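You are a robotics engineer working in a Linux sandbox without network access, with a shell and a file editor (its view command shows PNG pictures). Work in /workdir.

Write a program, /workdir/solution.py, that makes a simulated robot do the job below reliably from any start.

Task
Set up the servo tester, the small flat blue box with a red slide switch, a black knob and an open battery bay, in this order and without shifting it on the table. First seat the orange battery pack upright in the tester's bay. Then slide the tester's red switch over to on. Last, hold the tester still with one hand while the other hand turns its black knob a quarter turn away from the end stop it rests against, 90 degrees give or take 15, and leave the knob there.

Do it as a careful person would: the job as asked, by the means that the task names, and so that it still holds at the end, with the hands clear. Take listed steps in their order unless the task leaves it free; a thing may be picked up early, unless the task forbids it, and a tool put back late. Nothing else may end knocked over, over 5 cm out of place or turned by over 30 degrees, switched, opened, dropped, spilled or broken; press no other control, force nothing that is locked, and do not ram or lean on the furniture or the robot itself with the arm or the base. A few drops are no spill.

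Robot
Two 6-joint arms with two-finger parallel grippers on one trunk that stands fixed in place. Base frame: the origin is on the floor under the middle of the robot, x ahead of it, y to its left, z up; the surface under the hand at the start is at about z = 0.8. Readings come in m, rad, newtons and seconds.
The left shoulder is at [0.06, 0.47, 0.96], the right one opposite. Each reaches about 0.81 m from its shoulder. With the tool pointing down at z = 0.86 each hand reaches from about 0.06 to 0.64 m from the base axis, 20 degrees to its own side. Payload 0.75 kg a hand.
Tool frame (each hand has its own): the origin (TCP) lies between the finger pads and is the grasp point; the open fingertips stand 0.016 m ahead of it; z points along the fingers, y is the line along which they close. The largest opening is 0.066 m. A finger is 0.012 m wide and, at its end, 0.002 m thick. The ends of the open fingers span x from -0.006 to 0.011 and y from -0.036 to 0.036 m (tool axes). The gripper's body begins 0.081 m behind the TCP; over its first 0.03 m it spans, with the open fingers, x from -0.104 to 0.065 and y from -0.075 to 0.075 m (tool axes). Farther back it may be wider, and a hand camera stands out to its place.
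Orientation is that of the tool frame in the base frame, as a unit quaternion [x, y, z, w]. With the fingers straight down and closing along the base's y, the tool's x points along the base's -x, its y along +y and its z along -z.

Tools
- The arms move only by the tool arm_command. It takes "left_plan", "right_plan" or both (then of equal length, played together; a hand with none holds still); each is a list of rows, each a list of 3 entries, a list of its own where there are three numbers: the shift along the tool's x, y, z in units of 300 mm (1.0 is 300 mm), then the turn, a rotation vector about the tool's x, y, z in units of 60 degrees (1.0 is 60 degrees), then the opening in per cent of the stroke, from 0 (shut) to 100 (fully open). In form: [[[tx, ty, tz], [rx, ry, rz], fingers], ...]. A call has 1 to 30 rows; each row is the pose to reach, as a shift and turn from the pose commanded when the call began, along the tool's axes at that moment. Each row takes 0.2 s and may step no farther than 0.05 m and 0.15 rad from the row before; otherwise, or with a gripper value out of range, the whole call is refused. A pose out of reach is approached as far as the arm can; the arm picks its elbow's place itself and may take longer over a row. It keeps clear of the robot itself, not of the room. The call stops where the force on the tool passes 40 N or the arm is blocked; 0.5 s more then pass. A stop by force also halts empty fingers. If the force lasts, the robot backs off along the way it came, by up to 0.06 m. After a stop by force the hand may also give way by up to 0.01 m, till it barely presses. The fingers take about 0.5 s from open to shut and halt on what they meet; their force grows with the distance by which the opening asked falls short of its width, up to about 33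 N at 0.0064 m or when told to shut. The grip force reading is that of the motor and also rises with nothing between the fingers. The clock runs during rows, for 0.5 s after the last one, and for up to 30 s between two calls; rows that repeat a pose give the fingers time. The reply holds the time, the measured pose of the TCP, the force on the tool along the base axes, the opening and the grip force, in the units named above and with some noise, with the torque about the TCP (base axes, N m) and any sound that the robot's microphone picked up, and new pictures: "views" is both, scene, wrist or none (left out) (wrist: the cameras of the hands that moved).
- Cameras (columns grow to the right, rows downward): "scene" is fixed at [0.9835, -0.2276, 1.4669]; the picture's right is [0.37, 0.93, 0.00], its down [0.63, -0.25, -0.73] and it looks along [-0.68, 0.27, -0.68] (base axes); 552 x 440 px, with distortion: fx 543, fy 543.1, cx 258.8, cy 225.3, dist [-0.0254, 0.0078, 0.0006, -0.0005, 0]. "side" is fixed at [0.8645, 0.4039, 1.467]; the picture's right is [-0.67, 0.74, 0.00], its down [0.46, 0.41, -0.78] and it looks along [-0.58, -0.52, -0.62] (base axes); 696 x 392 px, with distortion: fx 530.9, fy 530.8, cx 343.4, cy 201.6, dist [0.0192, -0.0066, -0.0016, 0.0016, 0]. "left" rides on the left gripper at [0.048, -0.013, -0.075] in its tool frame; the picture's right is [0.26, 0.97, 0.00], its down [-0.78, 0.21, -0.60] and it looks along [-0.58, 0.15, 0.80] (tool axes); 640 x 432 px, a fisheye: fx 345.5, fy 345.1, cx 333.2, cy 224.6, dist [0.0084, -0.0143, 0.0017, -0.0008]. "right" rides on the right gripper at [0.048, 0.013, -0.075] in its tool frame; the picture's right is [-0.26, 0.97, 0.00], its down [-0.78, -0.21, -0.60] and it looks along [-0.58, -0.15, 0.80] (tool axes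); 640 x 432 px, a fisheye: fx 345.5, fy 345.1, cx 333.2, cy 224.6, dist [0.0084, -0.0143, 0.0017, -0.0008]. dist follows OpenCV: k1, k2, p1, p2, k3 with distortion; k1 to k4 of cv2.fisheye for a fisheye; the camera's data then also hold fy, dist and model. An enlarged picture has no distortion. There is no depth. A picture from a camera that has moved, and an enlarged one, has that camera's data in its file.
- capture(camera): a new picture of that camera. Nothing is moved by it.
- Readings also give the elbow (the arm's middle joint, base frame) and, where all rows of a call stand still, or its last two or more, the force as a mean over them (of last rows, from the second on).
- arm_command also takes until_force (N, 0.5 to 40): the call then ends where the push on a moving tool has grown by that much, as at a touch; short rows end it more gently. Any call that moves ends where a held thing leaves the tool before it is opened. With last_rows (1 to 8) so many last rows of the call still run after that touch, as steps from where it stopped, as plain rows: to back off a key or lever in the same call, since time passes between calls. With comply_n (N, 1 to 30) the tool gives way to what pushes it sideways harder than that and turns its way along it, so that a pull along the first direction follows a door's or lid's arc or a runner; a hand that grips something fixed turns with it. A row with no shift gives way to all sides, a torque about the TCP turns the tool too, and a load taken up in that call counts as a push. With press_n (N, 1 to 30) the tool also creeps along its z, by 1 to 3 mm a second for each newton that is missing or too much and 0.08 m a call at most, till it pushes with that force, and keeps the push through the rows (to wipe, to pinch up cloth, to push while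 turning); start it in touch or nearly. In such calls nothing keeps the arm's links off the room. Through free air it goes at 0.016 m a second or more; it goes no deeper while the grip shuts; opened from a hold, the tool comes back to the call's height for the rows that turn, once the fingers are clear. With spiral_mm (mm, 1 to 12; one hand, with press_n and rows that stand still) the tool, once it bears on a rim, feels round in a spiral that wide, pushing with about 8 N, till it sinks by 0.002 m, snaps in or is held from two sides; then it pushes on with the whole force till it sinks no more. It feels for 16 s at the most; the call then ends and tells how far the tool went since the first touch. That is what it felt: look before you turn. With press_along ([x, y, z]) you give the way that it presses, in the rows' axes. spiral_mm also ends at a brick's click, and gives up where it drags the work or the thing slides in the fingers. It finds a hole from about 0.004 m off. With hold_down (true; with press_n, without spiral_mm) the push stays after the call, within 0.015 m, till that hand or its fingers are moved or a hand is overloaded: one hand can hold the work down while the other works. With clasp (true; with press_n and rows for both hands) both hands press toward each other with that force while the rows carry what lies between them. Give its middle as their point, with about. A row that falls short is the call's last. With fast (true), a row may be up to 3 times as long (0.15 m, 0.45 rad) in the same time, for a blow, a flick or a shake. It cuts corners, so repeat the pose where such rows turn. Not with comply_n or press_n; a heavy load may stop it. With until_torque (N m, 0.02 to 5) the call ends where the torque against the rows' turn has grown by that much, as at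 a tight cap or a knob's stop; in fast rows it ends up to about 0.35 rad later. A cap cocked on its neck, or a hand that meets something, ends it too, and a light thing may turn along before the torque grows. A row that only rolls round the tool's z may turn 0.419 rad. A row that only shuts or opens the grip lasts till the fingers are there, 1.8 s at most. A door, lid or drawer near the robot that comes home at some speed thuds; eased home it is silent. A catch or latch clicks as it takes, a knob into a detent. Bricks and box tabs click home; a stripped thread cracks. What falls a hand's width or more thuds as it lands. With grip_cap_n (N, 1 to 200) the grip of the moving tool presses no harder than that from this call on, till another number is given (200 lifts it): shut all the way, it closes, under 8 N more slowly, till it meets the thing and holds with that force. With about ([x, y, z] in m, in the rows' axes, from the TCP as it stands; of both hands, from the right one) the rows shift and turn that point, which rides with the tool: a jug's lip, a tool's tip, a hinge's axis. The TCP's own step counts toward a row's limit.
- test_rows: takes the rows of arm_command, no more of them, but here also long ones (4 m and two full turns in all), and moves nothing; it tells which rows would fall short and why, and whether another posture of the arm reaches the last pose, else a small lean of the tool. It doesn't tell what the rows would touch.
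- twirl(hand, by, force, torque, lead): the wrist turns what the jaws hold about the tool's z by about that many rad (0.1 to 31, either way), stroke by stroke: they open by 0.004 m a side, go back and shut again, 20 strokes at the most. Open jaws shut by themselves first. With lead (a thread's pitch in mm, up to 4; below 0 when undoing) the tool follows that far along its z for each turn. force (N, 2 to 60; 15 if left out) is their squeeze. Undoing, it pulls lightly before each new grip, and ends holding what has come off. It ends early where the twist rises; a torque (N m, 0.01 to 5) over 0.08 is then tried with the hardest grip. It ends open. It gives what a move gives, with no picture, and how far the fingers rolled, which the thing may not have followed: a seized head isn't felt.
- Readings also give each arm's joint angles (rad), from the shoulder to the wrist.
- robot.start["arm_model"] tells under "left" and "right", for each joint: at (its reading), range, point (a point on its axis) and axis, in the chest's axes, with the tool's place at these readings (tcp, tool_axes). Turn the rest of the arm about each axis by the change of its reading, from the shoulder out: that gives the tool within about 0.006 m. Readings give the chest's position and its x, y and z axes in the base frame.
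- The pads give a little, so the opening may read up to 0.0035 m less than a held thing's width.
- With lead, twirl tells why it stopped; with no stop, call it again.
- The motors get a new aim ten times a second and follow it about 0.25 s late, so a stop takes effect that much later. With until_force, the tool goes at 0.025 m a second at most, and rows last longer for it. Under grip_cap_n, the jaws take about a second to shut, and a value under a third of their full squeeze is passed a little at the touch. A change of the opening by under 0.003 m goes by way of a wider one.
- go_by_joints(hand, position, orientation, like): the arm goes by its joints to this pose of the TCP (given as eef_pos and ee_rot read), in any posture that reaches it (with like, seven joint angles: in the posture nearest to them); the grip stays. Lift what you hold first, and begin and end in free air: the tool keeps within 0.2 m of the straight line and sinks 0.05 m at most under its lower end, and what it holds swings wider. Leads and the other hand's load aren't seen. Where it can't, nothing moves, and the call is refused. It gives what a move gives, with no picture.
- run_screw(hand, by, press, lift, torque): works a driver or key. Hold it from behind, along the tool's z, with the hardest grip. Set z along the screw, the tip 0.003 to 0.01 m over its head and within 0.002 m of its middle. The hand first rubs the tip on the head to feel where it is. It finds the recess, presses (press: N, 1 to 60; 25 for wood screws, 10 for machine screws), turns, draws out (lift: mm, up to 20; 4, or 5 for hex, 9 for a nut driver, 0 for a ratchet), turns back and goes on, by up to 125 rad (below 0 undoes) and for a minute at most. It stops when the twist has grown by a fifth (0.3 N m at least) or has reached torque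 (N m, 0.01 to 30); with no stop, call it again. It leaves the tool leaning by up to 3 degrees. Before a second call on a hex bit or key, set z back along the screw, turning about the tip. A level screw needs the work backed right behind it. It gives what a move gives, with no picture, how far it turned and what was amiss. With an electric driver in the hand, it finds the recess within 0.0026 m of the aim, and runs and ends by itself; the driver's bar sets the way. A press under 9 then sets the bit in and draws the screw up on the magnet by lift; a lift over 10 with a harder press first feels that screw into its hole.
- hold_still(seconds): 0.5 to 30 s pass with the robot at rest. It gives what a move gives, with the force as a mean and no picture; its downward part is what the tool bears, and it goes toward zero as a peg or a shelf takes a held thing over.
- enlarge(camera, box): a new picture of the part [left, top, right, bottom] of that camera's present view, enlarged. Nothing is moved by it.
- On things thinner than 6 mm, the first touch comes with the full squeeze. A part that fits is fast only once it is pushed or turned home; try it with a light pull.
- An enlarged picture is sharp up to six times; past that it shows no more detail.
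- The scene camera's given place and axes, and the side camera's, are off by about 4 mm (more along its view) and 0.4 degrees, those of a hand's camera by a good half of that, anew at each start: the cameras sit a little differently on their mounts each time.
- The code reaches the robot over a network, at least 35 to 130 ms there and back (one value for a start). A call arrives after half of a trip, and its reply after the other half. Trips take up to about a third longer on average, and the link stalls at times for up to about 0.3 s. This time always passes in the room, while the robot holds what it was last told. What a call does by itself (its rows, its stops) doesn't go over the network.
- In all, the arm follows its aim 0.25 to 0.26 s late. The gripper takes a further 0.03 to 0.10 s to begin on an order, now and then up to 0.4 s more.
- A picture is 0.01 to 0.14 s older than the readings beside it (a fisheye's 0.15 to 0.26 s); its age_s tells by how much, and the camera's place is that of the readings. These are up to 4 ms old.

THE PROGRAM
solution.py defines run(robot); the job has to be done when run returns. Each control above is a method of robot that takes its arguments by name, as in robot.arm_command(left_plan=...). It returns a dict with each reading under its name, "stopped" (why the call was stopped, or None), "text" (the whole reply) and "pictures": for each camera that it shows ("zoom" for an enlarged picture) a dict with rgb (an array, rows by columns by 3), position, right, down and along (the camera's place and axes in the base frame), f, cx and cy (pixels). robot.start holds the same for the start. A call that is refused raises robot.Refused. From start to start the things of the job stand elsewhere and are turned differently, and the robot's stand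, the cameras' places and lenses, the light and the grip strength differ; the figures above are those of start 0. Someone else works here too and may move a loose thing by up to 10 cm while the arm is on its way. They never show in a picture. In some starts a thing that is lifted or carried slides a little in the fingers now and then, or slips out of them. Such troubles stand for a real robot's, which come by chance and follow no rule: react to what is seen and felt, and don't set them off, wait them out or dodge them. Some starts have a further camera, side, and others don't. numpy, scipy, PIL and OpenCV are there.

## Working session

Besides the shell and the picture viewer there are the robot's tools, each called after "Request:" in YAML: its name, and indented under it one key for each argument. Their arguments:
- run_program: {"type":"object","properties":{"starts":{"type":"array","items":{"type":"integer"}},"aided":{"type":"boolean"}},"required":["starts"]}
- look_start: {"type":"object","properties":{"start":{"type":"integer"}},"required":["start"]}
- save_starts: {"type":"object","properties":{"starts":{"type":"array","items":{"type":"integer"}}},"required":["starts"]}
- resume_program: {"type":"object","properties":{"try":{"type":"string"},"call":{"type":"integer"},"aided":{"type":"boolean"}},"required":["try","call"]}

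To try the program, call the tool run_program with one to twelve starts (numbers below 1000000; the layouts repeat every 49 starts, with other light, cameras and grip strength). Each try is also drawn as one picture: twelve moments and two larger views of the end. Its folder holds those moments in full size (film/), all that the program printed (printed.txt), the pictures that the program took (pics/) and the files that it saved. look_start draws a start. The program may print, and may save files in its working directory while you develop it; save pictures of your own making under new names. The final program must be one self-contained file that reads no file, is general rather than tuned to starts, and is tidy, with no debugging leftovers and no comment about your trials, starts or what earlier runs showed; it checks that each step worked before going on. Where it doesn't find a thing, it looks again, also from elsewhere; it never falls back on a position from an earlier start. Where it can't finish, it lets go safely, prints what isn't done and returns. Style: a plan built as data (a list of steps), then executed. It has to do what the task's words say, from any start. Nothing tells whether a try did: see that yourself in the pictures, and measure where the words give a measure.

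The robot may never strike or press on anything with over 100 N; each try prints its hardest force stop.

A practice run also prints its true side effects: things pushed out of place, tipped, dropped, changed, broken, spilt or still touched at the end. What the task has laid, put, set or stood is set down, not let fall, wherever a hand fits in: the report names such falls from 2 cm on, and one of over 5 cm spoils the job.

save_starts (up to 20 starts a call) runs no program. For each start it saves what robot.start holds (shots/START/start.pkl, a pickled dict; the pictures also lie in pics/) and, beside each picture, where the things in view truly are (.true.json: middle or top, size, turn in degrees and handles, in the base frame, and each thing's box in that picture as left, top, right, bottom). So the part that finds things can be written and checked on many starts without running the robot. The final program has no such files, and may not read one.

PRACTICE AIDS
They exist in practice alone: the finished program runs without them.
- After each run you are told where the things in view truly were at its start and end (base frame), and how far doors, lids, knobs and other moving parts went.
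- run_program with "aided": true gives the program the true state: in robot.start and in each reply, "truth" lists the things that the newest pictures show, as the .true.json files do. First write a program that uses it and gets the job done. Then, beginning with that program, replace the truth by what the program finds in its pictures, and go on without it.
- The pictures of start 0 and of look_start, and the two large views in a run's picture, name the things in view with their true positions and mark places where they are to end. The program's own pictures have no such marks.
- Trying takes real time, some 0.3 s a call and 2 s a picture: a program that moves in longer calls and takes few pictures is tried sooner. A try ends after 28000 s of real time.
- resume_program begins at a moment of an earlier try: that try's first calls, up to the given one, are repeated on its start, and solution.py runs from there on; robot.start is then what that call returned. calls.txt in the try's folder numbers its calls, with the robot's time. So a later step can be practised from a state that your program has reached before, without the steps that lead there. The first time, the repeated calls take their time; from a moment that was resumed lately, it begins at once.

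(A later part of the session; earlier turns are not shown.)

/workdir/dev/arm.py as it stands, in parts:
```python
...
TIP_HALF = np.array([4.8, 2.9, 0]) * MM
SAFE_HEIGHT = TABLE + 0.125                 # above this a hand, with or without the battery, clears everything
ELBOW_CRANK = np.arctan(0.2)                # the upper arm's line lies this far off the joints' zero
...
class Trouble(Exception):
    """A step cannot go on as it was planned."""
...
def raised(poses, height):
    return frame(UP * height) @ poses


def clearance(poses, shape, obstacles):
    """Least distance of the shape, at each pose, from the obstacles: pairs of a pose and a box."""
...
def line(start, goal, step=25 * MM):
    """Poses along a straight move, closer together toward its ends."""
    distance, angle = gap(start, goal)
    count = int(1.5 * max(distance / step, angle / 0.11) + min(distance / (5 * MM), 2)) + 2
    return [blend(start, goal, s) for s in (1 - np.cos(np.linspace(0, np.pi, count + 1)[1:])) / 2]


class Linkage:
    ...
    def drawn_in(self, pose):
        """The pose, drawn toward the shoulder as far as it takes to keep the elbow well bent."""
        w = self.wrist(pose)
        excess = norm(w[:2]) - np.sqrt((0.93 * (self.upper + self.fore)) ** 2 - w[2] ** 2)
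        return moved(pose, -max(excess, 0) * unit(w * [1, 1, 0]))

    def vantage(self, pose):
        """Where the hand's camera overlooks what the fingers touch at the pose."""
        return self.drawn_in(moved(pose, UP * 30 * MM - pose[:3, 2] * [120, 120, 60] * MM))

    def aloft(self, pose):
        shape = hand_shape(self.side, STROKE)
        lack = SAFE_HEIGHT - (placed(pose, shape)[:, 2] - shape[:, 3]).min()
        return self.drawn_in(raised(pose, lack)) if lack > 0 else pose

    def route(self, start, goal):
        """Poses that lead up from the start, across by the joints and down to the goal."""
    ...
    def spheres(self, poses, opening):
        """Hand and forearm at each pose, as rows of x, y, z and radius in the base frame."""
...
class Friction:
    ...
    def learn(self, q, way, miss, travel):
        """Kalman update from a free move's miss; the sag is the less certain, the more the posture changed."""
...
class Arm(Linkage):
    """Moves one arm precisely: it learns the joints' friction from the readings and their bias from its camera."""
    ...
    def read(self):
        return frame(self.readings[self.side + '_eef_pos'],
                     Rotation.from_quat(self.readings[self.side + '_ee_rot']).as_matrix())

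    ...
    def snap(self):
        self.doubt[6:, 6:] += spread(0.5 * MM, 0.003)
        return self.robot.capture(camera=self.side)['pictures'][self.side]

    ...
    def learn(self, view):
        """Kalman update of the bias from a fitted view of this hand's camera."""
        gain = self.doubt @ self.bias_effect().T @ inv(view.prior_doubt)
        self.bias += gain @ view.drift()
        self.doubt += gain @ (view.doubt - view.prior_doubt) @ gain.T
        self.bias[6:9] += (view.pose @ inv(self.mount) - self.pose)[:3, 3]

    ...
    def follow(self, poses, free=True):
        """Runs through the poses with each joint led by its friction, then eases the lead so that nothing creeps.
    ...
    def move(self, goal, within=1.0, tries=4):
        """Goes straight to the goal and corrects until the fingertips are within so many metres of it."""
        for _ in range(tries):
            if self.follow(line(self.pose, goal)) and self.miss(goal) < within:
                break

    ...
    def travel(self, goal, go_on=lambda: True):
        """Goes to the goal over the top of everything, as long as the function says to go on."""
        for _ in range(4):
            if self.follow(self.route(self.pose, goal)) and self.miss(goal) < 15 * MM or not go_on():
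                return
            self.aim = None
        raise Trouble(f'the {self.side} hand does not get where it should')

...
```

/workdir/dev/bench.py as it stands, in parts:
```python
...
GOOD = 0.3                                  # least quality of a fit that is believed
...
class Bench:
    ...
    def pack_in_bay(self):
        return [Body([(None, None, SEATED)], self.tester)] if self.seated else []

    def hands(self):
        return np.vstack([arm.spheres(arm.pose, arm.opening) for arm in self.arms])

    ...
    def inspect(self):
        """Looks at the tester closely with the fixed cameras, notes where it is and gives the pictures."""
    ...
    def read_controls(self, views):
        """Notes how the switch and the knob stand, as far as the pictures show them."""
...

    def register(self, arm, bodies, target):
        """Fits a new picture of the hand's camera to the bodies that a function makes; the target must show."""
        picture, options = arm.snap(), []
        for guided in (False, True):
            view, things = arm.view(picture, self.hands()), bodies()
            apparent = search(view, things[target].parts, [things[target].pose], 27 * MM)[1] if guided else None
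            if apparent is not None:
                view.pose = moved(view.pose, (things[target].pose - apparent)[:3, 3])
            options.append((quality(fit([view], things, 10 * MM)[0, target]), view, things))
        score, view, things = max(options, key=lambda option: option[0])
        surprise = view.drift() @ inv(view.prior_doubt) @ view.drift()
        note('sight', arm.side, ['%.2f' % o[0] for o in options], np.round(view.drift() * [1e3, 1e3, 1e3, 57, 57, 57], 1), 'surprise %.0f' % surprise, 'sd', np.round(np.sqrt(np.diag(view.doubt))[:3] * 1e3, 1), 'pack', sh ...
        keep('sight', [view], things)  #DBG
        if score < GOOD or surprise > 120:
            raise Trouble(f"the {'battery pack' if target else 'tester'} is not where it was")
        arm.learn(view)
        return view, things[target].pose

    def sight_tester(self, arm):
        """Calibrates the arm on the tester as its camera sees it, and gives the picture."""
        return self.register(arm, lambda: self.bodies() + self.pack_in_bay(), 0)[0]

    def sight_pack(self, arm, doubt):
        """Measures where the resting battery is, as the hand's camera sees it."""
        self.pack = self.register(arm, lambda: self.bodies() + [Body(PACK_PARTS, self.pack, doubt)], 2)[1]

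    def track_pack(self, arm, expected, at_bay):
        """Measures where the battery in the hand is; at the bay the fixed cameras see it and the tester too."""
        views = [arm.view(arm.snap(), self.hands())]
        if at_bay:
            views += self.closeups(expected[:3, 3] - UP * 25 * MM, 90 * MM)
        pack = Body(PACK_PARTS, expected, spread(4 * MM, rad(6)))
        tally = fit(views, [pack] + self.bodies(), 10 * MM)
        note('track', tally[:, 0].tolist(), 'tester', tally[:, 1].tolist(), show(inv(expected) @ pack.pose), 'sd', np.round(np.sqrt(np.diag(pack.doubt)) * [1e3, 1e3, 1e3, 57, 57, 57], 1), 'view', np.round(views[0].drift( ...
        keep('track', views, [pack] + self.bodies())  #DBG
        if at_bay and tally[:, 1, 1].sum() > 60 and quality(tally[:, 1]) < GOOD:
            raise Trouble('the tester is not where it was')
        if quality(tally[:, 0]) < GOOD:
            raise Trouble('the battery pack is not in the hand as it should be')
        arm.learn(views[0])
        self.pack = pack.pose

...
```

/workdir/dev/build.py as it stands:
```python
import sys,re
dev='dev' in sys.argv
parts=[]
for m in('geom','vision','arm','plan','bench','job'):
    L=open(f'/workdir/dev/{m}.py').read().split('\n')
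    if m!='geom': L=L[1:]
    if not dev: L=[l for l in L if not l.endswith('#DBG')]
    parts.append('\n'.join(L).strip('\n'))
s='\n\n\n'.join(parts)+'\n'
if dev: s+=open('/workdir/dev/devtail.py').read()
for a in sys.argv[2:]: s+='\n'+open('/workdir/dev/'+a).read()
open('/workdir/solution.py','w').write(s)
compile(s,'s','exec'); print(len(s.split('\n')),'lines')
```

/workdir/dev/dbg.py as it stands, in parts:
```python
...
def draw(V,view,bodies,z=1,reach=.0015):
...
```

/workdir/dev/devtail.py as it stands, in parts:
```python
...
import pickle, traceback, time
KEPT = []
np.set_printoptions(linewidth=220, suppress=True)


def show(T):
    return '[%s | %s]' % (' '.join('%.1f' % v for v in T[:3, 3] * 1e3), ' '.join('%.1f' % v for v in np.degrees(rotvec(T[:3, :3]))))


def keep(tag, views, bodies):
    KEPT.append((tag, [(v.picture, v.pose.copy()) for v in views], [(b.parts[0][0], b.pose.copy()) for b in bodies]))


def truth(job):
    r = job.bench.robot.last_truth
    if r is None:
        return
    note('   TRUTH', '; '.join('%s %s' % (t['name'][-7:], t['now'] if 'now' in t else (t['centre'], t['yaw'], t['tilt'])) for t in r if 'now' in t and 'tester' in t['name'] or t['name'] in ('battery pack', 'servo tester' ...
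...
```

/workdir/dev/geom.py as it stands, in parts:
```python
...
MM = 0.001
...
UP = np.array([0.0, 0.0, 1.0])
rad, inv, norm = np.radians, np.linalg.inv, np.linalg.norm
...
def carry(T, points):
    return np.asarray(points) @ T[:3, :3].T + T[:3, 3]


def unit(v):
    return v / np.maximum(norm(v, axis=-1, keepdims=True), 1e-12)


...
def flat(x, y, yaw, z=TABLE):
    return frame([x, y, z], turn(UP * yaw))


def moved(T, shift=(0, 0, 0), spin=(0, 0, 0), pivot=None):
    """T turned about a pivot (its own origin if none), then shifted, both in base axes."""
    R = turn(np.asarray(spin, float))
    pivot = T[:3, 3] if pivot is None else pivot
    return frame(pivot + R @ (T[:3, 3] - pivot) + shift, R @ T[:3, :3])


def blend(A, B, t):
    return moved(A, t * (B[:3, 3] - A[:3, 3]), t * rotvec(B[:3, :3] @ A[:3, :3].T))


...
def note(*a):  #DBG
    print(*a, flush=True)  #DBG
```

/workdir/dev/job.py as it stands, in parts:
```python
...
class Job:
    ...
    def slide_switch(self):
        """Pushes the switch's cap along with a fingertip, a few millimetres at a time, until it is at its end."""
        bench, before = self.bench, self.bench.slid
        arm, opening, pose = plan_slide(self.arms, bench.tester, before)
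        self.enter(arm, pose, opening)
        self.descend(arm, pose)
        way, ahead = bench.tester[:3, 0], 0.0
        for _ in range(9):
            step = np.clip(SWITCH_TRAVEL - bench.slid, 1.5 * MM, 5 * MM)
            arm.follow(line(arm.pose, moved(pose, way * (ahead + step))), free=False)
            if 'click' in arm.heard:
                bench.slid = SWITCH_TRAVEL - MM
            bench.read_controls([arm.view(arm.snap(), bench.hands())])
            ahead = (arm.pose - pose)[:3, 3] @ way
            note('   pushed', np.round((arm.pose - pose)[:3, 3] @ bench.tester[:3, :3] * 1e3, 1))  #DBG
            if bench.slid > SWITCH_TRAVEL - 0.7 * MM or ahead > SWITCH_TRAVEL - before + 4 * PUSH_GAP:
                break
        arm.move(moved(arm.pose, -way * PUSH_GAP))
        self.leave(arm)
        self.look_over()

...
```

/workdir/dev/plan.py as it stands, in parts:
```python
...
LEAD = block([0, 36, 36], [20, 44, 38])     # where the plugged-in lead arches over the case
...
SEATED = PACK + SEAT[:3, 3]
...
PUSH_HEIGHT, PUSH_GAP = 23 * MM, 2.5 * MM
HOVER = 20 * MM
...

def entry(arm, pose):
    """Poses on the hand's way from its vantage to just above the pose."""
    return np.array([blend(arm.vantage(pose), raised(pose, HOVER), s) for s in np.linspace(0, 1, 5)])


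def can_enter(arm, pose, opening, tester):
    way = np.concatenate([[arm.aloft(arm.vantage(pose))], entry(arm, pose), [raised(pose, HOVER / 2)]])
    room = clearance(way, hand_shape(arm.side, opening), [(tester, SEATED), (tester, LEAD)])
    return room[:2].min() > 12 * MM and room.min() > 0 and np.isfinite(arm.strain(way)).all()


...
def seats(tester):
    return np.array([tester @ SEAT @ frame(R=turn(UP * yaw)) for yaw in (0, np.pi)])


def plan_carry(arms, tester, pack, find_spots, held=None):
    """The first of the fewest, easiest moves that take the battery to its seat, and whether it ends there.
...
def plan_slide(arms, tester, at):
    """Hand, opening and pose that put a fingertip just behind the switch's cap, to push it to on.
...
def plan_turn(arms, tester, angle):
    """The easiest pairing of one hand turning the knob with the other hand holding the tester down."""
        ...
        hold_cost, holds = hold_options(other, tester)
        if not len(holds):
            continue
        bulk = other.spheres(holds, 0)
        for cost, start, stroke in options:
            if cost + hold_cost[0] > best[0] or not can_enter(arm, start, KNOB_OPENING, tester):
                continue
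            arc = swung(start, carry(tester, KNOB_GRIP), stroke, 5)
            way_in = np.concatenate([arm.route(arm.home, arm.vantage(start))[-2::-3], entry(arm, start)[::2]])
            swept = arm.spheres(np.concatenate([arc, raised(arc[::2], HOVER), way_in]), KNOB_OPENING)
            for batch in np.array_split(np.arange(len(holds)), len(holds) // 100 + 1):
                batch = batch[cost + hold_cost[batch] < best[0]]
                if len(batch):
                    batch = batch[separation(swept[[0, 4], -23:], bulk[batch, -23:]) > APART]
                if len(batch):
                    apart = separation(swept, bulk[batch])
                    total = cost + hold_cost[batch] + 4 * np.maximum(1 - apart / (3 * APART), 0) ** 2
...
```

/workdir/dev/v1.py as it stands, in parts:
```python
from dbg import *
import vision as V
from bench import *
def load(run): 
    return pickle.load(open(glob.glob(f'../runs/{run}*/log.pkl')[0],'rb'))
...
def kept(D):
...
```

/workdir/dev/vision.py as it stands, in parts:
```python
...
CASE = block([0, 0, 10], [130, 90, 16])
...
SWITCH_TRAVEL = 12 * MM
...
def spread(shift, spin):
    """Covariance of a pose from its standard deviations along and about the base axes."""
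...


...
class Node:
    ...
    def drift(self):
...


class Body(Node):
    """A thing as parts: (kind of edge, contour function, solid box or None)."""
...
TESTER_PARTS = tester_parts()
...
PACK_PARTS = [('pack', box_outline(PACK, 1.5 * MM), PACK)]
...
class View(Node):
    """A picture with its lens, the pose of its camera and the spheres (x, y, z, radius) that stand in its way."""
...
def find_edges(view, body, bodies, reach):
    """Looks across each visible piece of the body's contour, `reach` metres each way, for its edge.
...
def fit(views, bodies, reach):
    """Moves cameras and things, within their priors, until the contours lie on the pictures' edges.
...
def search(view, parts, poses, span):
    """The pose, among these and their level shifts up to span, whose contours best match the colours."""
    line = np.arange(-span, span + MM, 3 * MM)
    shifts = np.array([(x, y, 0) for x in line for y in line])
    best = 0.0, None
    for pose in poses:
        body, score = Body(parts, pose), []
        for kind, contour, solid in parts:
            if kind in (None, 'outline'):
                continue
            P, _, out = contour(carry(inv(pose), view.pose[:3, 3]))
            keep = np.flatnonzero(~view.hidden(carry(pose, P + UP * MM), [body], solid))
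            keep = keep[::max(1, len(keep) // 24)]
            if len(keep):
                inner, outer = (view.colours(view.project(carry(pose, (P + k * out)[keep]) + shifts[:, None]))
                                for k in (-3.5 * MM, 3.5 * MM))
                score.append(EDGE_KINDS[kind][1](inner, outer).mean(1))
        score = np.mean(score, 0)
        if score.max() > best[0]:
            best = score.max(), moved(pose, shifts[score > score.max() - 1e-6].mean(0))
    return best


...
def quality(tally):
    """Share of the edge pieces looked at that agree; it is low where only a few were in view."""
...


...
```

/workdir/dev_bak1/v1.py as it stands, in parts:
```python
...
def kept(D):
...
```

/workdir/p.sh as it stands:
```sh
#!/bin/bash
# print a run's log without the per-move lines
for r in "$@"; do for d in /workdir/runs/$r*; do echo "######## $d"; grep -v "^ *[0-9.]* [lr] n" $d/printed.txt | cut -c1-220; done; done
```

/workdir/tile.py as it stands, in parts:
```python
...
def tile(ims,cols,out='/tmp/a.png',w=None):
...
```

View /workdir/runs/013_start15/film.png

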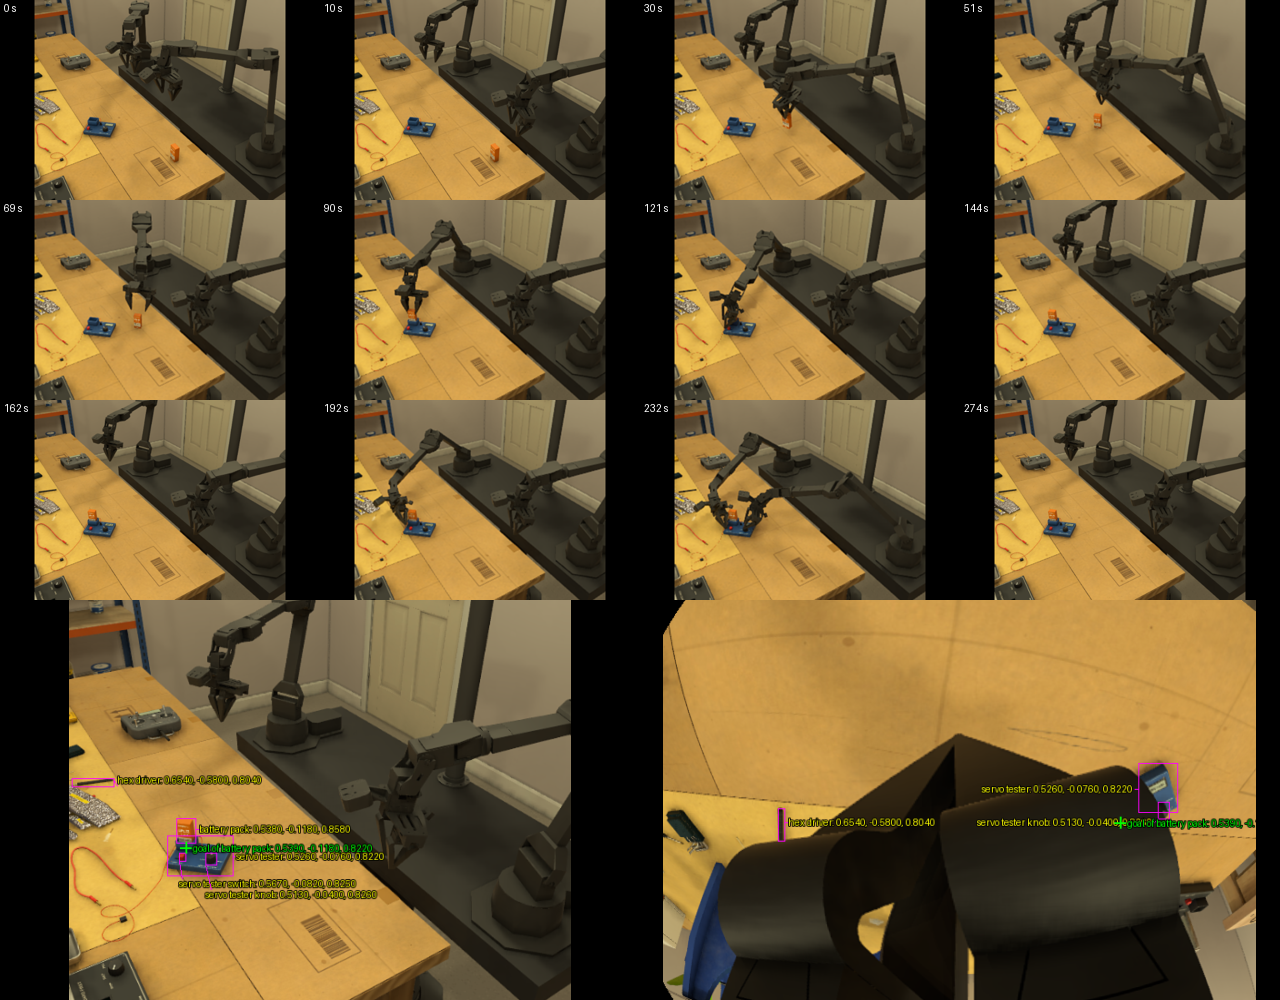

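```bash
cd /workdir; grep -v "^ *[0-9.]* [lr] n" runs/013_start1/printed.txt | grep -A38 "== slide" | cut -c1-170;  grep -v "^ *[0-9.]* [lr] n" runs/013_start15/printed.txt | grep -A5 "== turn" | cut -c1-170; cd dev; python3 v1.py 013_start15
```

```text
== slide the switch to on
slide cost 1.6 r tilt32 bank 22 bend0.72 lift1.10 0.066 z [ 0.38 -0.37 -0.85] tips [[-55.0, -30.0, 26.0], [6.0, -24.0, 51.0]] room 6
sight right ['0.41', '0.37'] [-2.2  3.8 -0.9 -1.7 -3.1  3.4] surprise 5 sd [1.8 0.9 1.2] pack [-0.0 0.0 0.0 | -0.0 -0.0 -0.0]
sight right ['0.32', '0.32'] [ 0.  -1.5 -2.6  0.5 -0.1  0.2] surprise 5 sd [1.1 0.7 0.7] pack [-0.0 0.0 0.0 | -0.0 -0.0 -0.0]
controls None []
   pushed [ 3.8  0.  -2.5]
controls None []
   pushed [ 8.5 -0.7  0.1]
   TEXT ['heard: click']
controls None [158.7]
   pushed [12.1 -0.3 -3.5]
controls None [160.9]
   pushed [12.8 -0.3  1. ]
controls None [159.3]
   pushed [12.8 -0.9 -2.2]
controls None [159.6]
   pushed [13.2 -1.1  1.6]
controls None [161.4]
   pushed [13.3 -0.9  0.9]
controls None [160.1]
   pushed [13.3 -1.3  1.4]
controls None [161.]
   pushed [13.2 -3.3  3.9]
inspect [[284, 363], [308, 335]] [0.5 -0.2 -0.0 | 0.0 -0.0 0.4]
seated? [[30, 48], [43, 48]] [-0.4 -0.4 0.1 | 0.4 -0.0 0.8]
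controls 11.8 [160.2 160.3]
   TRUTH ry pack ([0.49, -0.043, 0.858], 120.0, 0);  switch 0.012;  tester ([0.49, 0.0, 0.822], 119.0, 0); er knob -70.0; contact 0.002
== turn the knob a quarter turn while holding the tester
turn cost 2.1 l tilt24 bank  0 bend0.98 lift0.97 -45 hold r tilt48 bank 29 bend0.94 lift1.08 [-56. -35.  25.]
sight right ['0.28', '0.27'] [-1.   2.2  0.9 -0.2  0.3  0.3] surprise 1 sd [1.6 1.2 1.3] pack [0.0 0.0 0.0 | -0.0 -0.0 0.0]
While trying to turn the knob a quarter turn while holding the tester: the tester is not where it was.
   TRUTH ry pack ([0.49, -0.043, 0.858], 120.0, 0);  switch 0.012;  tester ([0.49, 0.0, 0.822], 119.0, 0); er knob -70.0; contact 0.002
== recover
tester in scene 0.74 [490.2 1.8 800.0 | 0.0 -0.0 119.6]
tester in side 0.82 [491.0 0.8 800.0 | 0.0 0.0 119.5]
inspect [[285, 364], [309, 335]] [0.0 0.0 0.0 | 0.0 -0.0 -0.0]
seated? [[28, 48], [43, 48]] [-0.3 -0.4 0.2 | 0.4 -0.0 1.0]
controls 11.8 [160.3 160.1]
   TRUTH ry pack ([0.49, -0.043, 0.858], 120.0, 0);  switch 0.012;  tester ([0.49, 0.0, 0.822], 119.0, 0); er knob -70.0; contact 0.002
== turn the knob a quarter turn while holding the tester
turn cost 3.3 l tilt40 bank  0 bend0.75 lift1.16 -45 hold r tilt54 bank 53 bend0.74 lift1.22 [-58. -28.  23.]
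sight right ['0.27', '0.27'] [ 0.1 -0.4  0.3  0.   0.  -0.3] surprise 0 sd [1.  0.8 1.2] pack [-0.0 0.0 0.0 | -0.0 0.0 -0.0]
While trying to turn the knob a quarter turn while holding the tester: the tester is not where it was.
   TRUTH ry pack ([0.54, -0.119, 0.858], -41.0, 0);  switch 0.012;  tester ([0.526, -0.077, 0.822], 138.0, 0); er knob -70.0
== recover
--
== turn the knob a quarter turn while holding the tester
turn cost 3.2 l tilt40 bank  0 bend0.74 lift1.15 -45 hold r tilt48 bank 47 bend0.78 lift1.17 [-58. -28.  23.]
sight right ['0.26', '0.26'] [ 2.4 -5.7  0.9 -0.7 -1.5  0.5] surprise 1 sd [2.2 1.4 3.2] pack [0.0 0.0 0.0 | 0.0 -0.0 -0.0]
While trying to turn the knob a quarter turn while holding the tester: the tester is not where it was.
   TRUTH ry pack ([0.54, -0.119, 0.858], -41.0, 0);  switch 0.012;  tester ([0.526, -0.077, 0.822], 138.0, 0); er knob -70.0
== recover
--
== turn the knob a quarter turn while holding the tester
turn cost 3.2 l tilt40 bank  0 bend0.74 lift1.15 -45 hold r tilt48 bank 47 bend0.78 lift1.17 [-58. -28.  23.]
sight right ['0.31', '0.31'] [ 2.8 -5.9  0.8 -0.7 -1.4  0.6] surprise 1 sd [2.3 1.7 3.3] pack [-0.0 0.0 -0.0 | 0.0 -0.0 -0.0]
sight right ['0.40', '0.40'] [-3.3  1.1 -2.1  0.6 -1.  -0.4] surprise 2 sd [0.5 0.4 0.8] pack [-0.0 0.0 -0.0 | 0.0 -0.0 -0.0]
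   press right lead [ -0.  37.  21. -25.   1.  -0.] e [ -4. -29. -11.  29.  -1.   0.] [19.4, 7.1, 16.9]
holding [-67.0 -19.7 31.3 | 121.5 53.4 14.6] [-68.1 -20.6 34.3 | 121.4 53.8 14.2]
0 review 2; 1 found 1; 2 sight 1; 3 sight 1; 4 sight 1; 5 sight 1; 6 track 1; 7 track 1; 8 review 2; 9 found 1; 10 sight 1; 11 sight 1; 12 sight 1; 13 sight 1; 14 track 3; 15 track 3; 16 review 2; 17 sight 1; 18 sight 1; 19 review 2; 20 sight 1; 21 review 2; 22 sight 1; 23 review 2; 24 sight 1; 25 sight 1; 26 sight 1; 27 sight 1; 28 sight 1; 29 sight 1; 30 review 2; 
```

```bash
cd /workdir/dev; python3 - <<'E'
from v1 import *
ims=[]
D=load('013_start15')
for k,tag,views,bodies in kept(D):
    if k in(20,22,25): ims+=[draw(V,v,bodies) for v in views]
D=load('013_start1/'[:-1]+'/..') if 0 else pickle.load(open('../runs/013_start1/log.pkl','rb'))
K=list(kept(D)); print([(k,t) for k,t,_,_ in K])
s=[k for k,t,_,_ in K if t=='review']
for k in(s[1]+1,s[1]+2): ims+=[draw(V,v,K[k][3]) for v in K[k][2]]
caps=[r['pictures']['right'] for n,k,r in D['log'] if n=='capture' and k['camera']=='right']
ims.append(caps[5]['rgb'][:,:,::-1].copy())
tile(ims,2)
E
```

```text
[(0, 'review'), (1, 'found'), (2, 'sight'), (3, 'sight'), (4, 'sight'), (5, 'sight'), (6, 'track'), (7, 'track'), (8, 'review'), (9, 'sight'), (10, 'sight'), (11, 'review'), (12, 'sight'), (13, 'review'), (14, 'sight'), (15, 'sight'), (16, 'sight'), (17, 'sight'), (18, 'sight'), (19, 'review')]
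```

View /tmp/a.png

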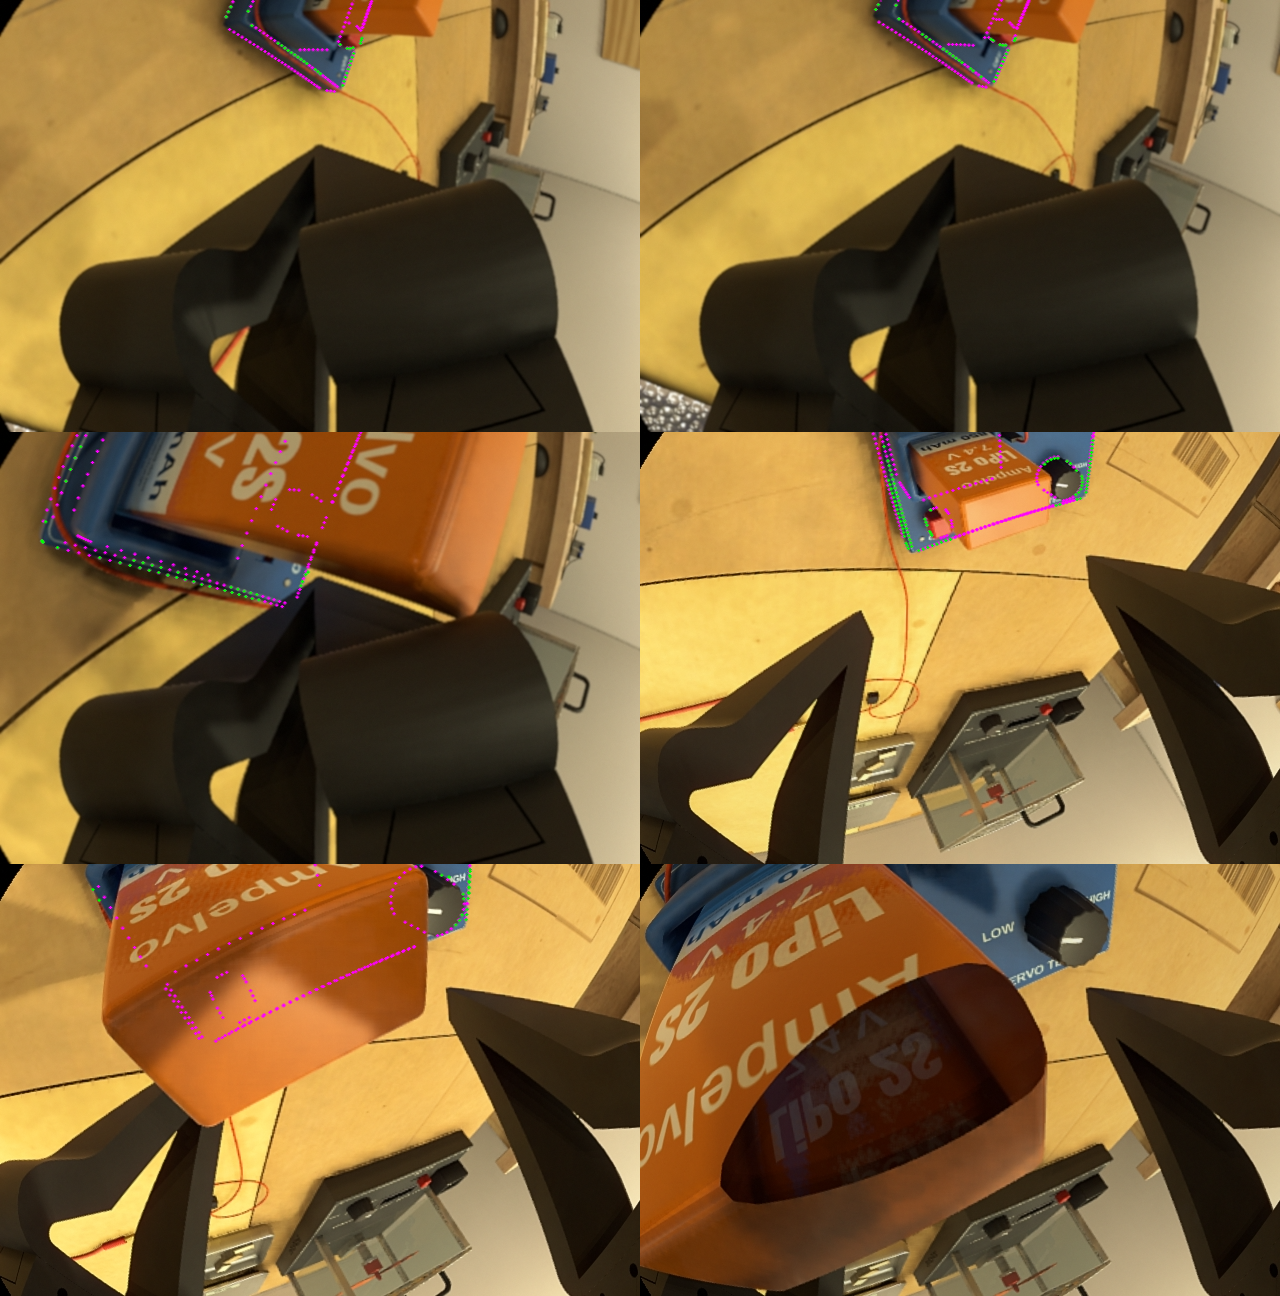

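```bash
cd /workdir/dev; grep -n "vantage\|entry(" *.py | grep -v "^t_\|^a[0-9]\|^e[0-9]"; python3 - <<'E'
s=open('arm.py').read()
a=s.index('    def vantage'); b=s.index('    def aloft')
s=s[:a]+'''    def vantage(self, pose, subject):
        """Where the hand, drawn back from the pose, has the subject in the clear part of its camera's picture."""
        pose = moved(pose, UP * 30 * MM - pose[:3, 2] * [120, 120, 60] * MM)
        x, y, z = carry(inv(pose), subject[:3, 3]) - CAMERA
        aside = pose[:3, :3] @ [x + GAZE * z, y / 2, 0] * [1, 1, 0]
        return self.drawn_in(moved(pose, unit(aside) * min(norm(aside), 50 * MM)))

'''+s[b:]
s=s.replace("SAFE_HEIGHT =","CAMERA, GAZE = np.array([48, 0, -75]) * MM, 0.24    # the hand camera's place, and the slope of its best line of sight\nSAFE_HEIGHT =",1)
open('arm.py','w').write(s)
s=open('plan.py').read()
s=s.replace("def entry(arm, pose):","def entry(arm, pose, tester):").replace("blend(arm.vantage(pose), raised","blend(arm.vantage(pose, tester), raised")
s=s.replace("[arm.aloft(arm.vantage(pose))], entry(arm, pose),","[arm.aloft(arm.vantage(pose, tester))], entry(arm, pose, tester),")
s=s.replace("arm.route(arm.home, arm.vantage(start))[-2::-3], entry(arm, start)[::2]","arm.route(arm.home, arm.vantage(start, tester))[-2::-3], entry(arm, start, tester)[::2]")
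open('plan.py','w').write(s)
E
cat > t_vant.py <<'E'
from v1 import *
import plan,time,arm as A
plan.note=lambda *a:None
L=json.load(open('../layouts.json'))
class R: pass
r=R(); r.start=pickle.load(open('../shots/0/start.pkl','rb')); arms=[Arm(r,s,dict(r.start)) for s in('left','right')]
def seen(arm,pose,opening,T,pack,tgt=0):
    v=View(r.start['pictures'][arm.side],pose@arm.mount,blinds=arm.spheres(pose,opening)); b=[Body(TESTER_PARTS,T),Body(PACK_PARTS,pack)]
    return find_edges(v,b[tgt],b,.0012)[1]
old=lambda a,pose:a.drawn_in(moved(pose, UP * 30 * MM - pose[:3, 2] * [120, 120, 60] * MM))
for s in (sys.argv[1:] or L):
    l=L[s]; T=flat(*l['t'][:2],rad(l['t'][2])); P=flat(*l['b'][:2],rad(l['b'][2]),.836); S=seats(T)[0]
    o='%2s'%s
    spots=np.array([flat(x,y,0) for x in(.36,.42,.48) for y in(-.06,0,.06,.12)]); spots=spots[clearance(spots,np.zeros((1,4)),[(T,CASE),(T,LEAD)])>.06,:2,3]
    tl=lambda X:np.degrees(np.arccos(min(1,-X[2,2])))
    for k in range(3):
        m,ts=plan_carry(arms,T,P,lambda:spots); a=m.arm
        if ts: o+=' pick %d>%d seat t%2.0f %d>%d'%(seen(a,old(a,P@m.grasp),.066,T,P,1),seen(a,a.vantage(P@m.grasp,P),.066,T,P,1),tl(m.goal@m.grasp),seen(a,old(a,raised(m.goal@m.grasp,-.045)),.066,T,P),seen(a,a.vantage(raised(m.goal@m.grasp,-.045),T),.066,T,P)); break
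        P=m.goal
    f=lambda a,p,op:'t%2.0f %3d>%3d/%3d'%(tl(p),seen(a,old(a,p),op,T,S),seen(a,a.vantage(p,T),op,T,S),seen(a,raised(p,HOVER),op,T,S))
    try: a,op,p=plan_slide(arms,T,0); o+=' | slide '+f(a,p,op)
    except Trouble: o+=' | slide FAIL'
    try: t=plan_turn(arms,T,rad(-90)); o+=' | hold '+f(t.holder,t.hold,0)+' | knob '+f(t.arm,t.start,.035)+' stroke %.0f'%np.degrees(t.stroke)
    except Trouble: o+=' | turn FAIL'
    print(o,flush=True)
E
python3 t_vant.py
```

```text
arm.py:119:    def vantage(self, pose):
job.py:40:        arm.travel(arm.vantage(pose))
job.py:52:        """Lifts a hand off what it works at, back to its vantage. Only the battery pack stays held."""
job.py:59:        arm.follow(line(pose, lifted) + line(lifted, arm.vantage(pose)))
job.py:112:            arm.travel(arm.vantage(raised(move.goal @ move.grasp, 0 if in_hand else -45 * MM)))
job.py:121:        arm.travel(arm.vantage(planned @ move.grasp))
job.py:129:                arm.move(blend(grasp, arm.vantage(grasp), back), 1.0 if back else 1.5 * MM)
plan.py:42:def entry(arm, pose):
plan.py:43:    """Poses on the hand's way from its vantage to just above the pose."""
plan.py:44:    return np.array([blend(arm.vantage(pose), raised(pose, HOVER), s) for s in np.linspace(0, 1, 5)])
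plan.py:48:    way = np.concatenate([[arm.aloft(arm.vantage(pose))], entry(arm, pose), [raised(pose, HOVER / 2)]])
plan.py:205:            way_in = np.concatenate([arm.route(arm.home, arm.vantage(start))[-2::-3], entry(arm, start)[::2]])
 0 pick 78>78 seat t54 307>319 | slide t24 132>199/117 | hold t54 271>298/208 | knob t48 246>272/177 stroke -30
 1 pick 78>78 seat t36 213>303 | slide t32 143>285/ 39 | hold t40  98>275/ 77 | knob t37 273>295/149 stroke -90
 2 pick 78>78 seat t48 205>255 | slide t 4 187>250/156 | hold t60 294>294/285 | knob t 8 273>302/230 stroke -45
 3 pick 78>78 seat t42 234>318 | slide t28 326>339/271 | hold t54 274>275/275 | knob t12 284>272/215 stroke -90
 4 pick 77>78 seat t36 213>303 | slide t20 137>240/135 | hold t30 224>275/146 | knob t28 305>308/221 stroke -45
 5 pick 78>78 seat t18 336>322 | slide t16 199>257/172 | hold t30 229>192/171 | knob t36 321>327/227 stroke -45
 6 pick 78>78 seat t12 311>285 | slide t16 266>296/176 | hold t40 256>256/191 | knob t24 342>346/300 stroke -90
 7 pick 78>78 seat t54 302>332 | slide t16 159>258/133 | hold t48 267>267/232 | knob t12 319>255/286 stroke -90
 8 pick 78>78 seat t18 294>300 | slide t 8 311>311/241 | hold t40 270>276/163 | knob t24 341>345/301 stroke -90
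 9 pick 78>78 seat t42 223>283 | slide t12 321>317/274 | hold t40 225>238/125 | knob t20 321>293/298 stroke -90
10 pick 78>78 seat t24 346>338 | slide t12 106>175/ 86 | hold t60 268>310/205 | knob t32 316>319/229 stroke -45
11 pick 78>78 seat t30 309>312 | slide t28  64>178/ 25 | hold t60 280>278/273 | knob t16 291>257/204 stroke -45
12 pick 78>78 seat t12 211>298 | slide t 8 308>280/275 | hold t48 268>282/221 | knob t24 294>304/235 stroke -90
13 pick 78>78 seat t24 306>310 | slide t24  77>180/ 22 | hold t60 335>335/323 | knob t 9 277>235/184 stroke -45
14 pick 78>78 seat t30 294>306 | slide t20 160>182/130 | hold t40 189>208/155 | knob t40 322>320/289 stroke -45
15 pick 78>78 seat t18 302>311 | slide t28  76>186/ 28 | hold t48  91>150/ 84 | knob t40 326>336/227 stroke -45
16 pick 78>78 seat t30 294>306 | slide t 8 313>311/246 | hold t40 267>235/121 | knob t24 345>338/296 stroke -90
17 pick 78>78 seat t36 332>333 | slide t12 104>172/ 88 | hold t60 191>280/154 | knob t 9 226>200/181 stroke -90
18 pick 78>78 seat t24 281>301 | slide t28 258>288/217 | hold t54 146>191/169 | knob t40 328>326/229 stroke -45
19 pick 78>78 seat t30 198>297 | slide t56 115>188/108 | hold t48  95>265/ 78 | knob t29 312>313/226 stroke -90
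20 pick 78>78 seat t30 307>343 | slide t20 324>322/272 | hold t54 269>270/259 | knob t12 287>272/214 stroke -90
21 pick 78>78 seat t30 294>306 | slide t24 187>205/164 | hold t40 186>207/142 | knob t32 324>323/276 stroke -45
22 pick 78>78 seat t18 294>300 | slide t16 112>192/ 95 | hold t40 187>192/149 | knob t40 315>325/264 stroke -45
23 pick 78>78 seat t48 237>300 | slide t32 336>326/244 | hold t40 299>307/252 | knob t48 349>368/311 stroke -45
24 pick 71>78 seat t54 223>293 | slide t40 342>329/213 | hold t54 273>273/274 | knob t29 333>331/242 stroke -90
25 pick 78>78 seat t36 302>300 | slide t 8 309>307/224 | hold t30 276>286/200 | knob t18 216>238/187 stroke -90
26 pick 78>78 seat t18 336>322 | slide t24 184>201/173 | hold t30 230>206/178 | knob t44 305>318/230 stroke -45
27 pick 78>78 seat t12 129>272 | slide t16  93>186/ 76 | hold t54 278>275/244 | knob t 8 280>260/209 stroke -90
28 pick 78>78 seat t36 310>311 | slide t12 185>295/141 | hold t54 294>291/276 | knob t24 263>338/191 stroke -15
29 pick 78>78 seat t24 306>310 | slide t28 101>225/ 95 | hold t54 312>311/225 | knob t 4 270>248/187 stroke -45
30 pick 32>32 seat t30 186>276 | slide t 8 303>304/218 | hold t48 236>236/188 | knob t16 288>275/223 stroke -90
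31 pick 78>78 seat t12 311>285 | slide t16 109>192/ 95 | hold t40 173>175/136 | knob t48 311>307/239 stroke -45
32 pick 78>78 seat t48 205>252 | slide t52 131>261/117 | hold t40 100>281/ 79 | knob t45 262>299/154 stroke -45
33 pick 78>78 seat t18 294>300 | slide t12 118>179/ 95 | hold t40 204>234/168 | knob t24 345>338/296 stroke -90
34 pick 78>78 seat t18 336>322 | slide t12 238>278/167 | hold t40 230>219/178 | knob t28 312>325/260 stroke -45
35 pick 78>78 seat t 6 368>318 | slide t 4 187>252/156 | hold t54 290>290/238 | knob t 4 252>211/203 stroke -90
36 pick 78>78 seat t30 307>343 | slide t 8 290>310/190 | hold t54 224>233/193 | knob t18 309>309/240 stroke -90
37 pick 78>78 seat t48 255>284 | slide t24 185>202/173 | hold t60 221>226/207 | knob t40 301>330/195 stroke -30
38 pick 78>78 seat t 6 122>268 | slide t 4 168>241/130 | hold t48 281>281/262 | knob t 8 274>245/190 stroke -90
39 pick 78>78 seat t30 309>312 | slide t 4 175>253/134 | hold t54 311>305/281 | knob t 4 263>233/188 stroke -45
```

```bash
cd /workdir/dev; cat > t_wrong.py <<'E'
from v1 import *
rng=np.random.default_rng(0); good=[];bad=[]
for run in('013_start15','013_start11','013_start7','010_start0','010_start2'):
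    D=load(run)
    for k,tag,views,bodies in kept(D):
        if tag!='sight' or len(bodies)!=2: continue
        v0=views[0]; T=bodies[0].pose
        for trial in range(3):
            a=rng.uniform(0,6.28); d=0 if trial==0 else rng.uniform(.04,.1); W=moved(T,[d*np.cos(a),d*np.sin(a),0],UP*rng.normal(0,.2)*(trial>0))
            best=(0,0)
            for guided in(0,1):
                v=View(v0.picture,v0.pose,spread(9*MM,.03)); b=[Body(TESTER_PARTS,W),Body([(None,None,SEATED)],W)]
                if guided:
                    try: ap=search(v,TESTER_PARTS,[W],.027)[1]
                    except Exception as e: print('EXC',repr(e)); ap=None
                    if ap is not None: v.pose=moved(v.pose,(W-ap)[:3,3])
                t=fit([v],b,.01)[0,0]; best=max(best,(round(quality(t),2),int(t[1]),round(norm(v.drift()[:3])*1e3)))
            (bad if trial else good).append(best)
print(sorted(good)[:12]); print(sorted(bad)[-15:],len(bad))
E
python3 t_wrong.py
```

```text
[(np.float64(0.25), 89, 1), (np.float64(0.25), 91, 1), (np.float64(0.29), 87, 1), (np.float64(0.29), 292, 1), (np.float64(0.3), 17, 0), (np.float64(0.3), 274, 1), (np.float64(0.33), 69, 0), (np.float64(0.33), 330, 0), (np.float64(0.34), 281, 2), (np.float64(0.34), 330, 0), (np.float64(0.35), 72, 1), (np.float64(0.35), 333, 1)]
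[(np.float64(0.21), 121, 26), (np.float64(0.21), 141, 38), (np.float64(0.25), 110, 9), (np.float64(0.26), 160, 35), (np.float64(0.26), 180, 17), (np.float64(0.32), 170, 14), (np.float64(0.33), 281, 41), (np.float64(0.33), 335, 49), (np.float64(0.33), 335, 57), (np.float64(0.34), 330, 37), (np.float64(0.58), 332, 43), (np.float64(0.59), 334, 46), (np.float64(0.61), 333, 54), (np.float64(0.62), 277, 43), (np.float64(0.75), 160, 42)] 98
```

```bash
cd /workdir/dev; python3 - <<'E'
s=open('job.py').read()
s=s.replace("arm.travel(arm.vantage(pose))","arm.travel(arm.vantage(pose, self.bench.tester))")
s=s.replace("line(lifted, arm.vantage(pose)))","line(lifted, arm.vantage(pose, self.bench.tester)))")
s=s.replace("arm.vantage(raised(move.goal @ move.grasp, 0 if in_hand else -45 * MM)))","arm.vantage(raised(move.goal @ move.grasp, 0 if in_hand else -45 * MM), bench.tester))")
s=s.replace("arm.vantage(planned @ move.grasp))","arm.vantage(planned @ move.grasp, planned))").replace("arm.vantage(grasp), back)","arm.vantage(grasp, bench.pack), back)")
a=s.index("        way, ahead = bench.tester"); b=s.index("        arm.move(moved(arm.pose, -way")
s=s[:a]+'''        way, ahead, clicked = bench.tester[:3, 0], 0.0, False
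        for _ in range(10):
            step = np.clip(SWITCH_TRAVEL - bench.slid, 1.5 * MM, 4 * MM)
            arm.follow(line(arm.pose, moved(pose, way * (ahead + step))), free=False)
            ahead = (arm.pose - pose)[:3, 3] @ way
            if clicked:
                bench.slid = SWITCH_TRAVEL
            elif 'click' in arm.heard:
                bench.slid, clicked = SWITCH_TRAVEL - MM, True
            bench.read_controls([arm.view(arm.snap(), bench.hands())])
            note('   pushed', np.round((arm.pose - pose)[:3, 3] @ bench.tester[:3, :3] * 1e3, 1))  #DBG
            if bench.slid > SWITCH_TRAVEL - 0.6 * MM or ahead > SWITCH_TRAVEL - before + 4 * PUSH_GAP:
                break
'''+s[b:]
open('job.py','w').write(s)

s=open('bench.py').read()
a=s.index("    def register"); b=s.index("    def track_pack")
s=s[:a]+'''    def register(self, arm, bodies, target):
        """Fits a new picture of the hand's camera to the bodies that a function makes.

        Gives the picture and the tally and pose of one of them; a fit too far from what was expected counts nothing."""
        picture, options = arm.snap(), []
        for guided in (False, True):
            view, things = arm.view(picture, self.hands()), bodies()
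            apparent = search(view, things[target].parts, [things[target].pose], 27 * MM)[1] if guided else None
            if apparent is not None:
                view.pose = moved(view.pose, (things[target].pose - apparent)[:3, 3])
            tally = fit([view], things, 10 * MM)[0, target]
            surprise = view.drift() @ inv(view.prior_doubt) @ view.drift()
            options.append((view, tally * [surprise < 120, 1], things[target].pose))
        note('sight', arm.side, ['%.2f' % quality(o[1]) for o in options], tally, np.round(view.drift() * [1e3, 1e3, 1e3, 57, 57, 57], 1), 'surprise %.0f' % surprise, 'sd', np.round(np.sqrt(np.diag(view.doubt))[:3] * 1e3, 1), 'pack', show(inv(things[-1].prior) @ things[-1].pose))  #DBG
        keep('sight', [view], things)  #DBG
        return max(options, key=lambda option: quality(option[1]))

    def sight_tester(self, arm):
        """Calibrates the arm on the tester as its camera sees it. Where that is in doubt, the fixed cameras look too."""
        view, tally, _ = self.register(arm, lambda: self.bodies() + self.pack_in_bay(), 0)
        if quality(tally) < GOOD:
            self.inspect()
        if quality(tally) > 0.6 * GOOD:
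            arm.learn(view)
        elif tally[1] > 60:
            raise Trouble(f'the {arm.side} hand does not see the tester where it should')
        return view

    def sight_pack(self, arm, doubt):
        """Measures where the resting battery is, as the hand's camera sees it."""
        view, tally, pack = self.register(arm, lambda: self.bodies() + [Body(PACK_PARTS, self.pack, doubt)], 2)
        if quality(tally) < GOOD:
            raise Trouble('the battery pack is not where it was')
        arm.learn(view)
        self.pack = pack

'''+s[b:]
open('bench.py','w').write(s)
s=open('vision.py').read()
s=s.replace("""        score = np.mean(score, 0)
        if score.max() > best[0]:""","""        score = np.mean(score or [[0.0]], 0)
        if score.max() > best[0]:""")
open('vision.py','w').write(s)
s=open('devtail.py').read()
s=s.replace("KEPT = []","KEPT = []\nNOTES = open('notes.txt', 'w')\n\n\ndef note(*a):\n    print(*a, file=NOTES, flush=True)\n\n\n_print = print\n\n\ndef print(*a, **k):\n    _print(*a, **k)\n    if 'file' not in k: note(*a)\n\n")
open('devtail.py','w').write(s)
E
sed -i 's/printed.txt/notes.txt/' ../p.sh; python3 build.py dev
cat > ../s.sh <<'E'
#!/bin/bash
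# short summary of runs
for r in "$@"; do for d in /workdir/runs/$r*; do echo "######## $(basename $d)"; grep -E "^== rec|While|cost|!!|Trace|Error|done|^calls|^turned" $d/notes.txt | cut -c1-150; grep TRUTH $d/notes.txt | sed -n '1p;$p' | cut -c9-170; done; done
E
chmod +x ../s.sh
```

```text
1627 lines
```

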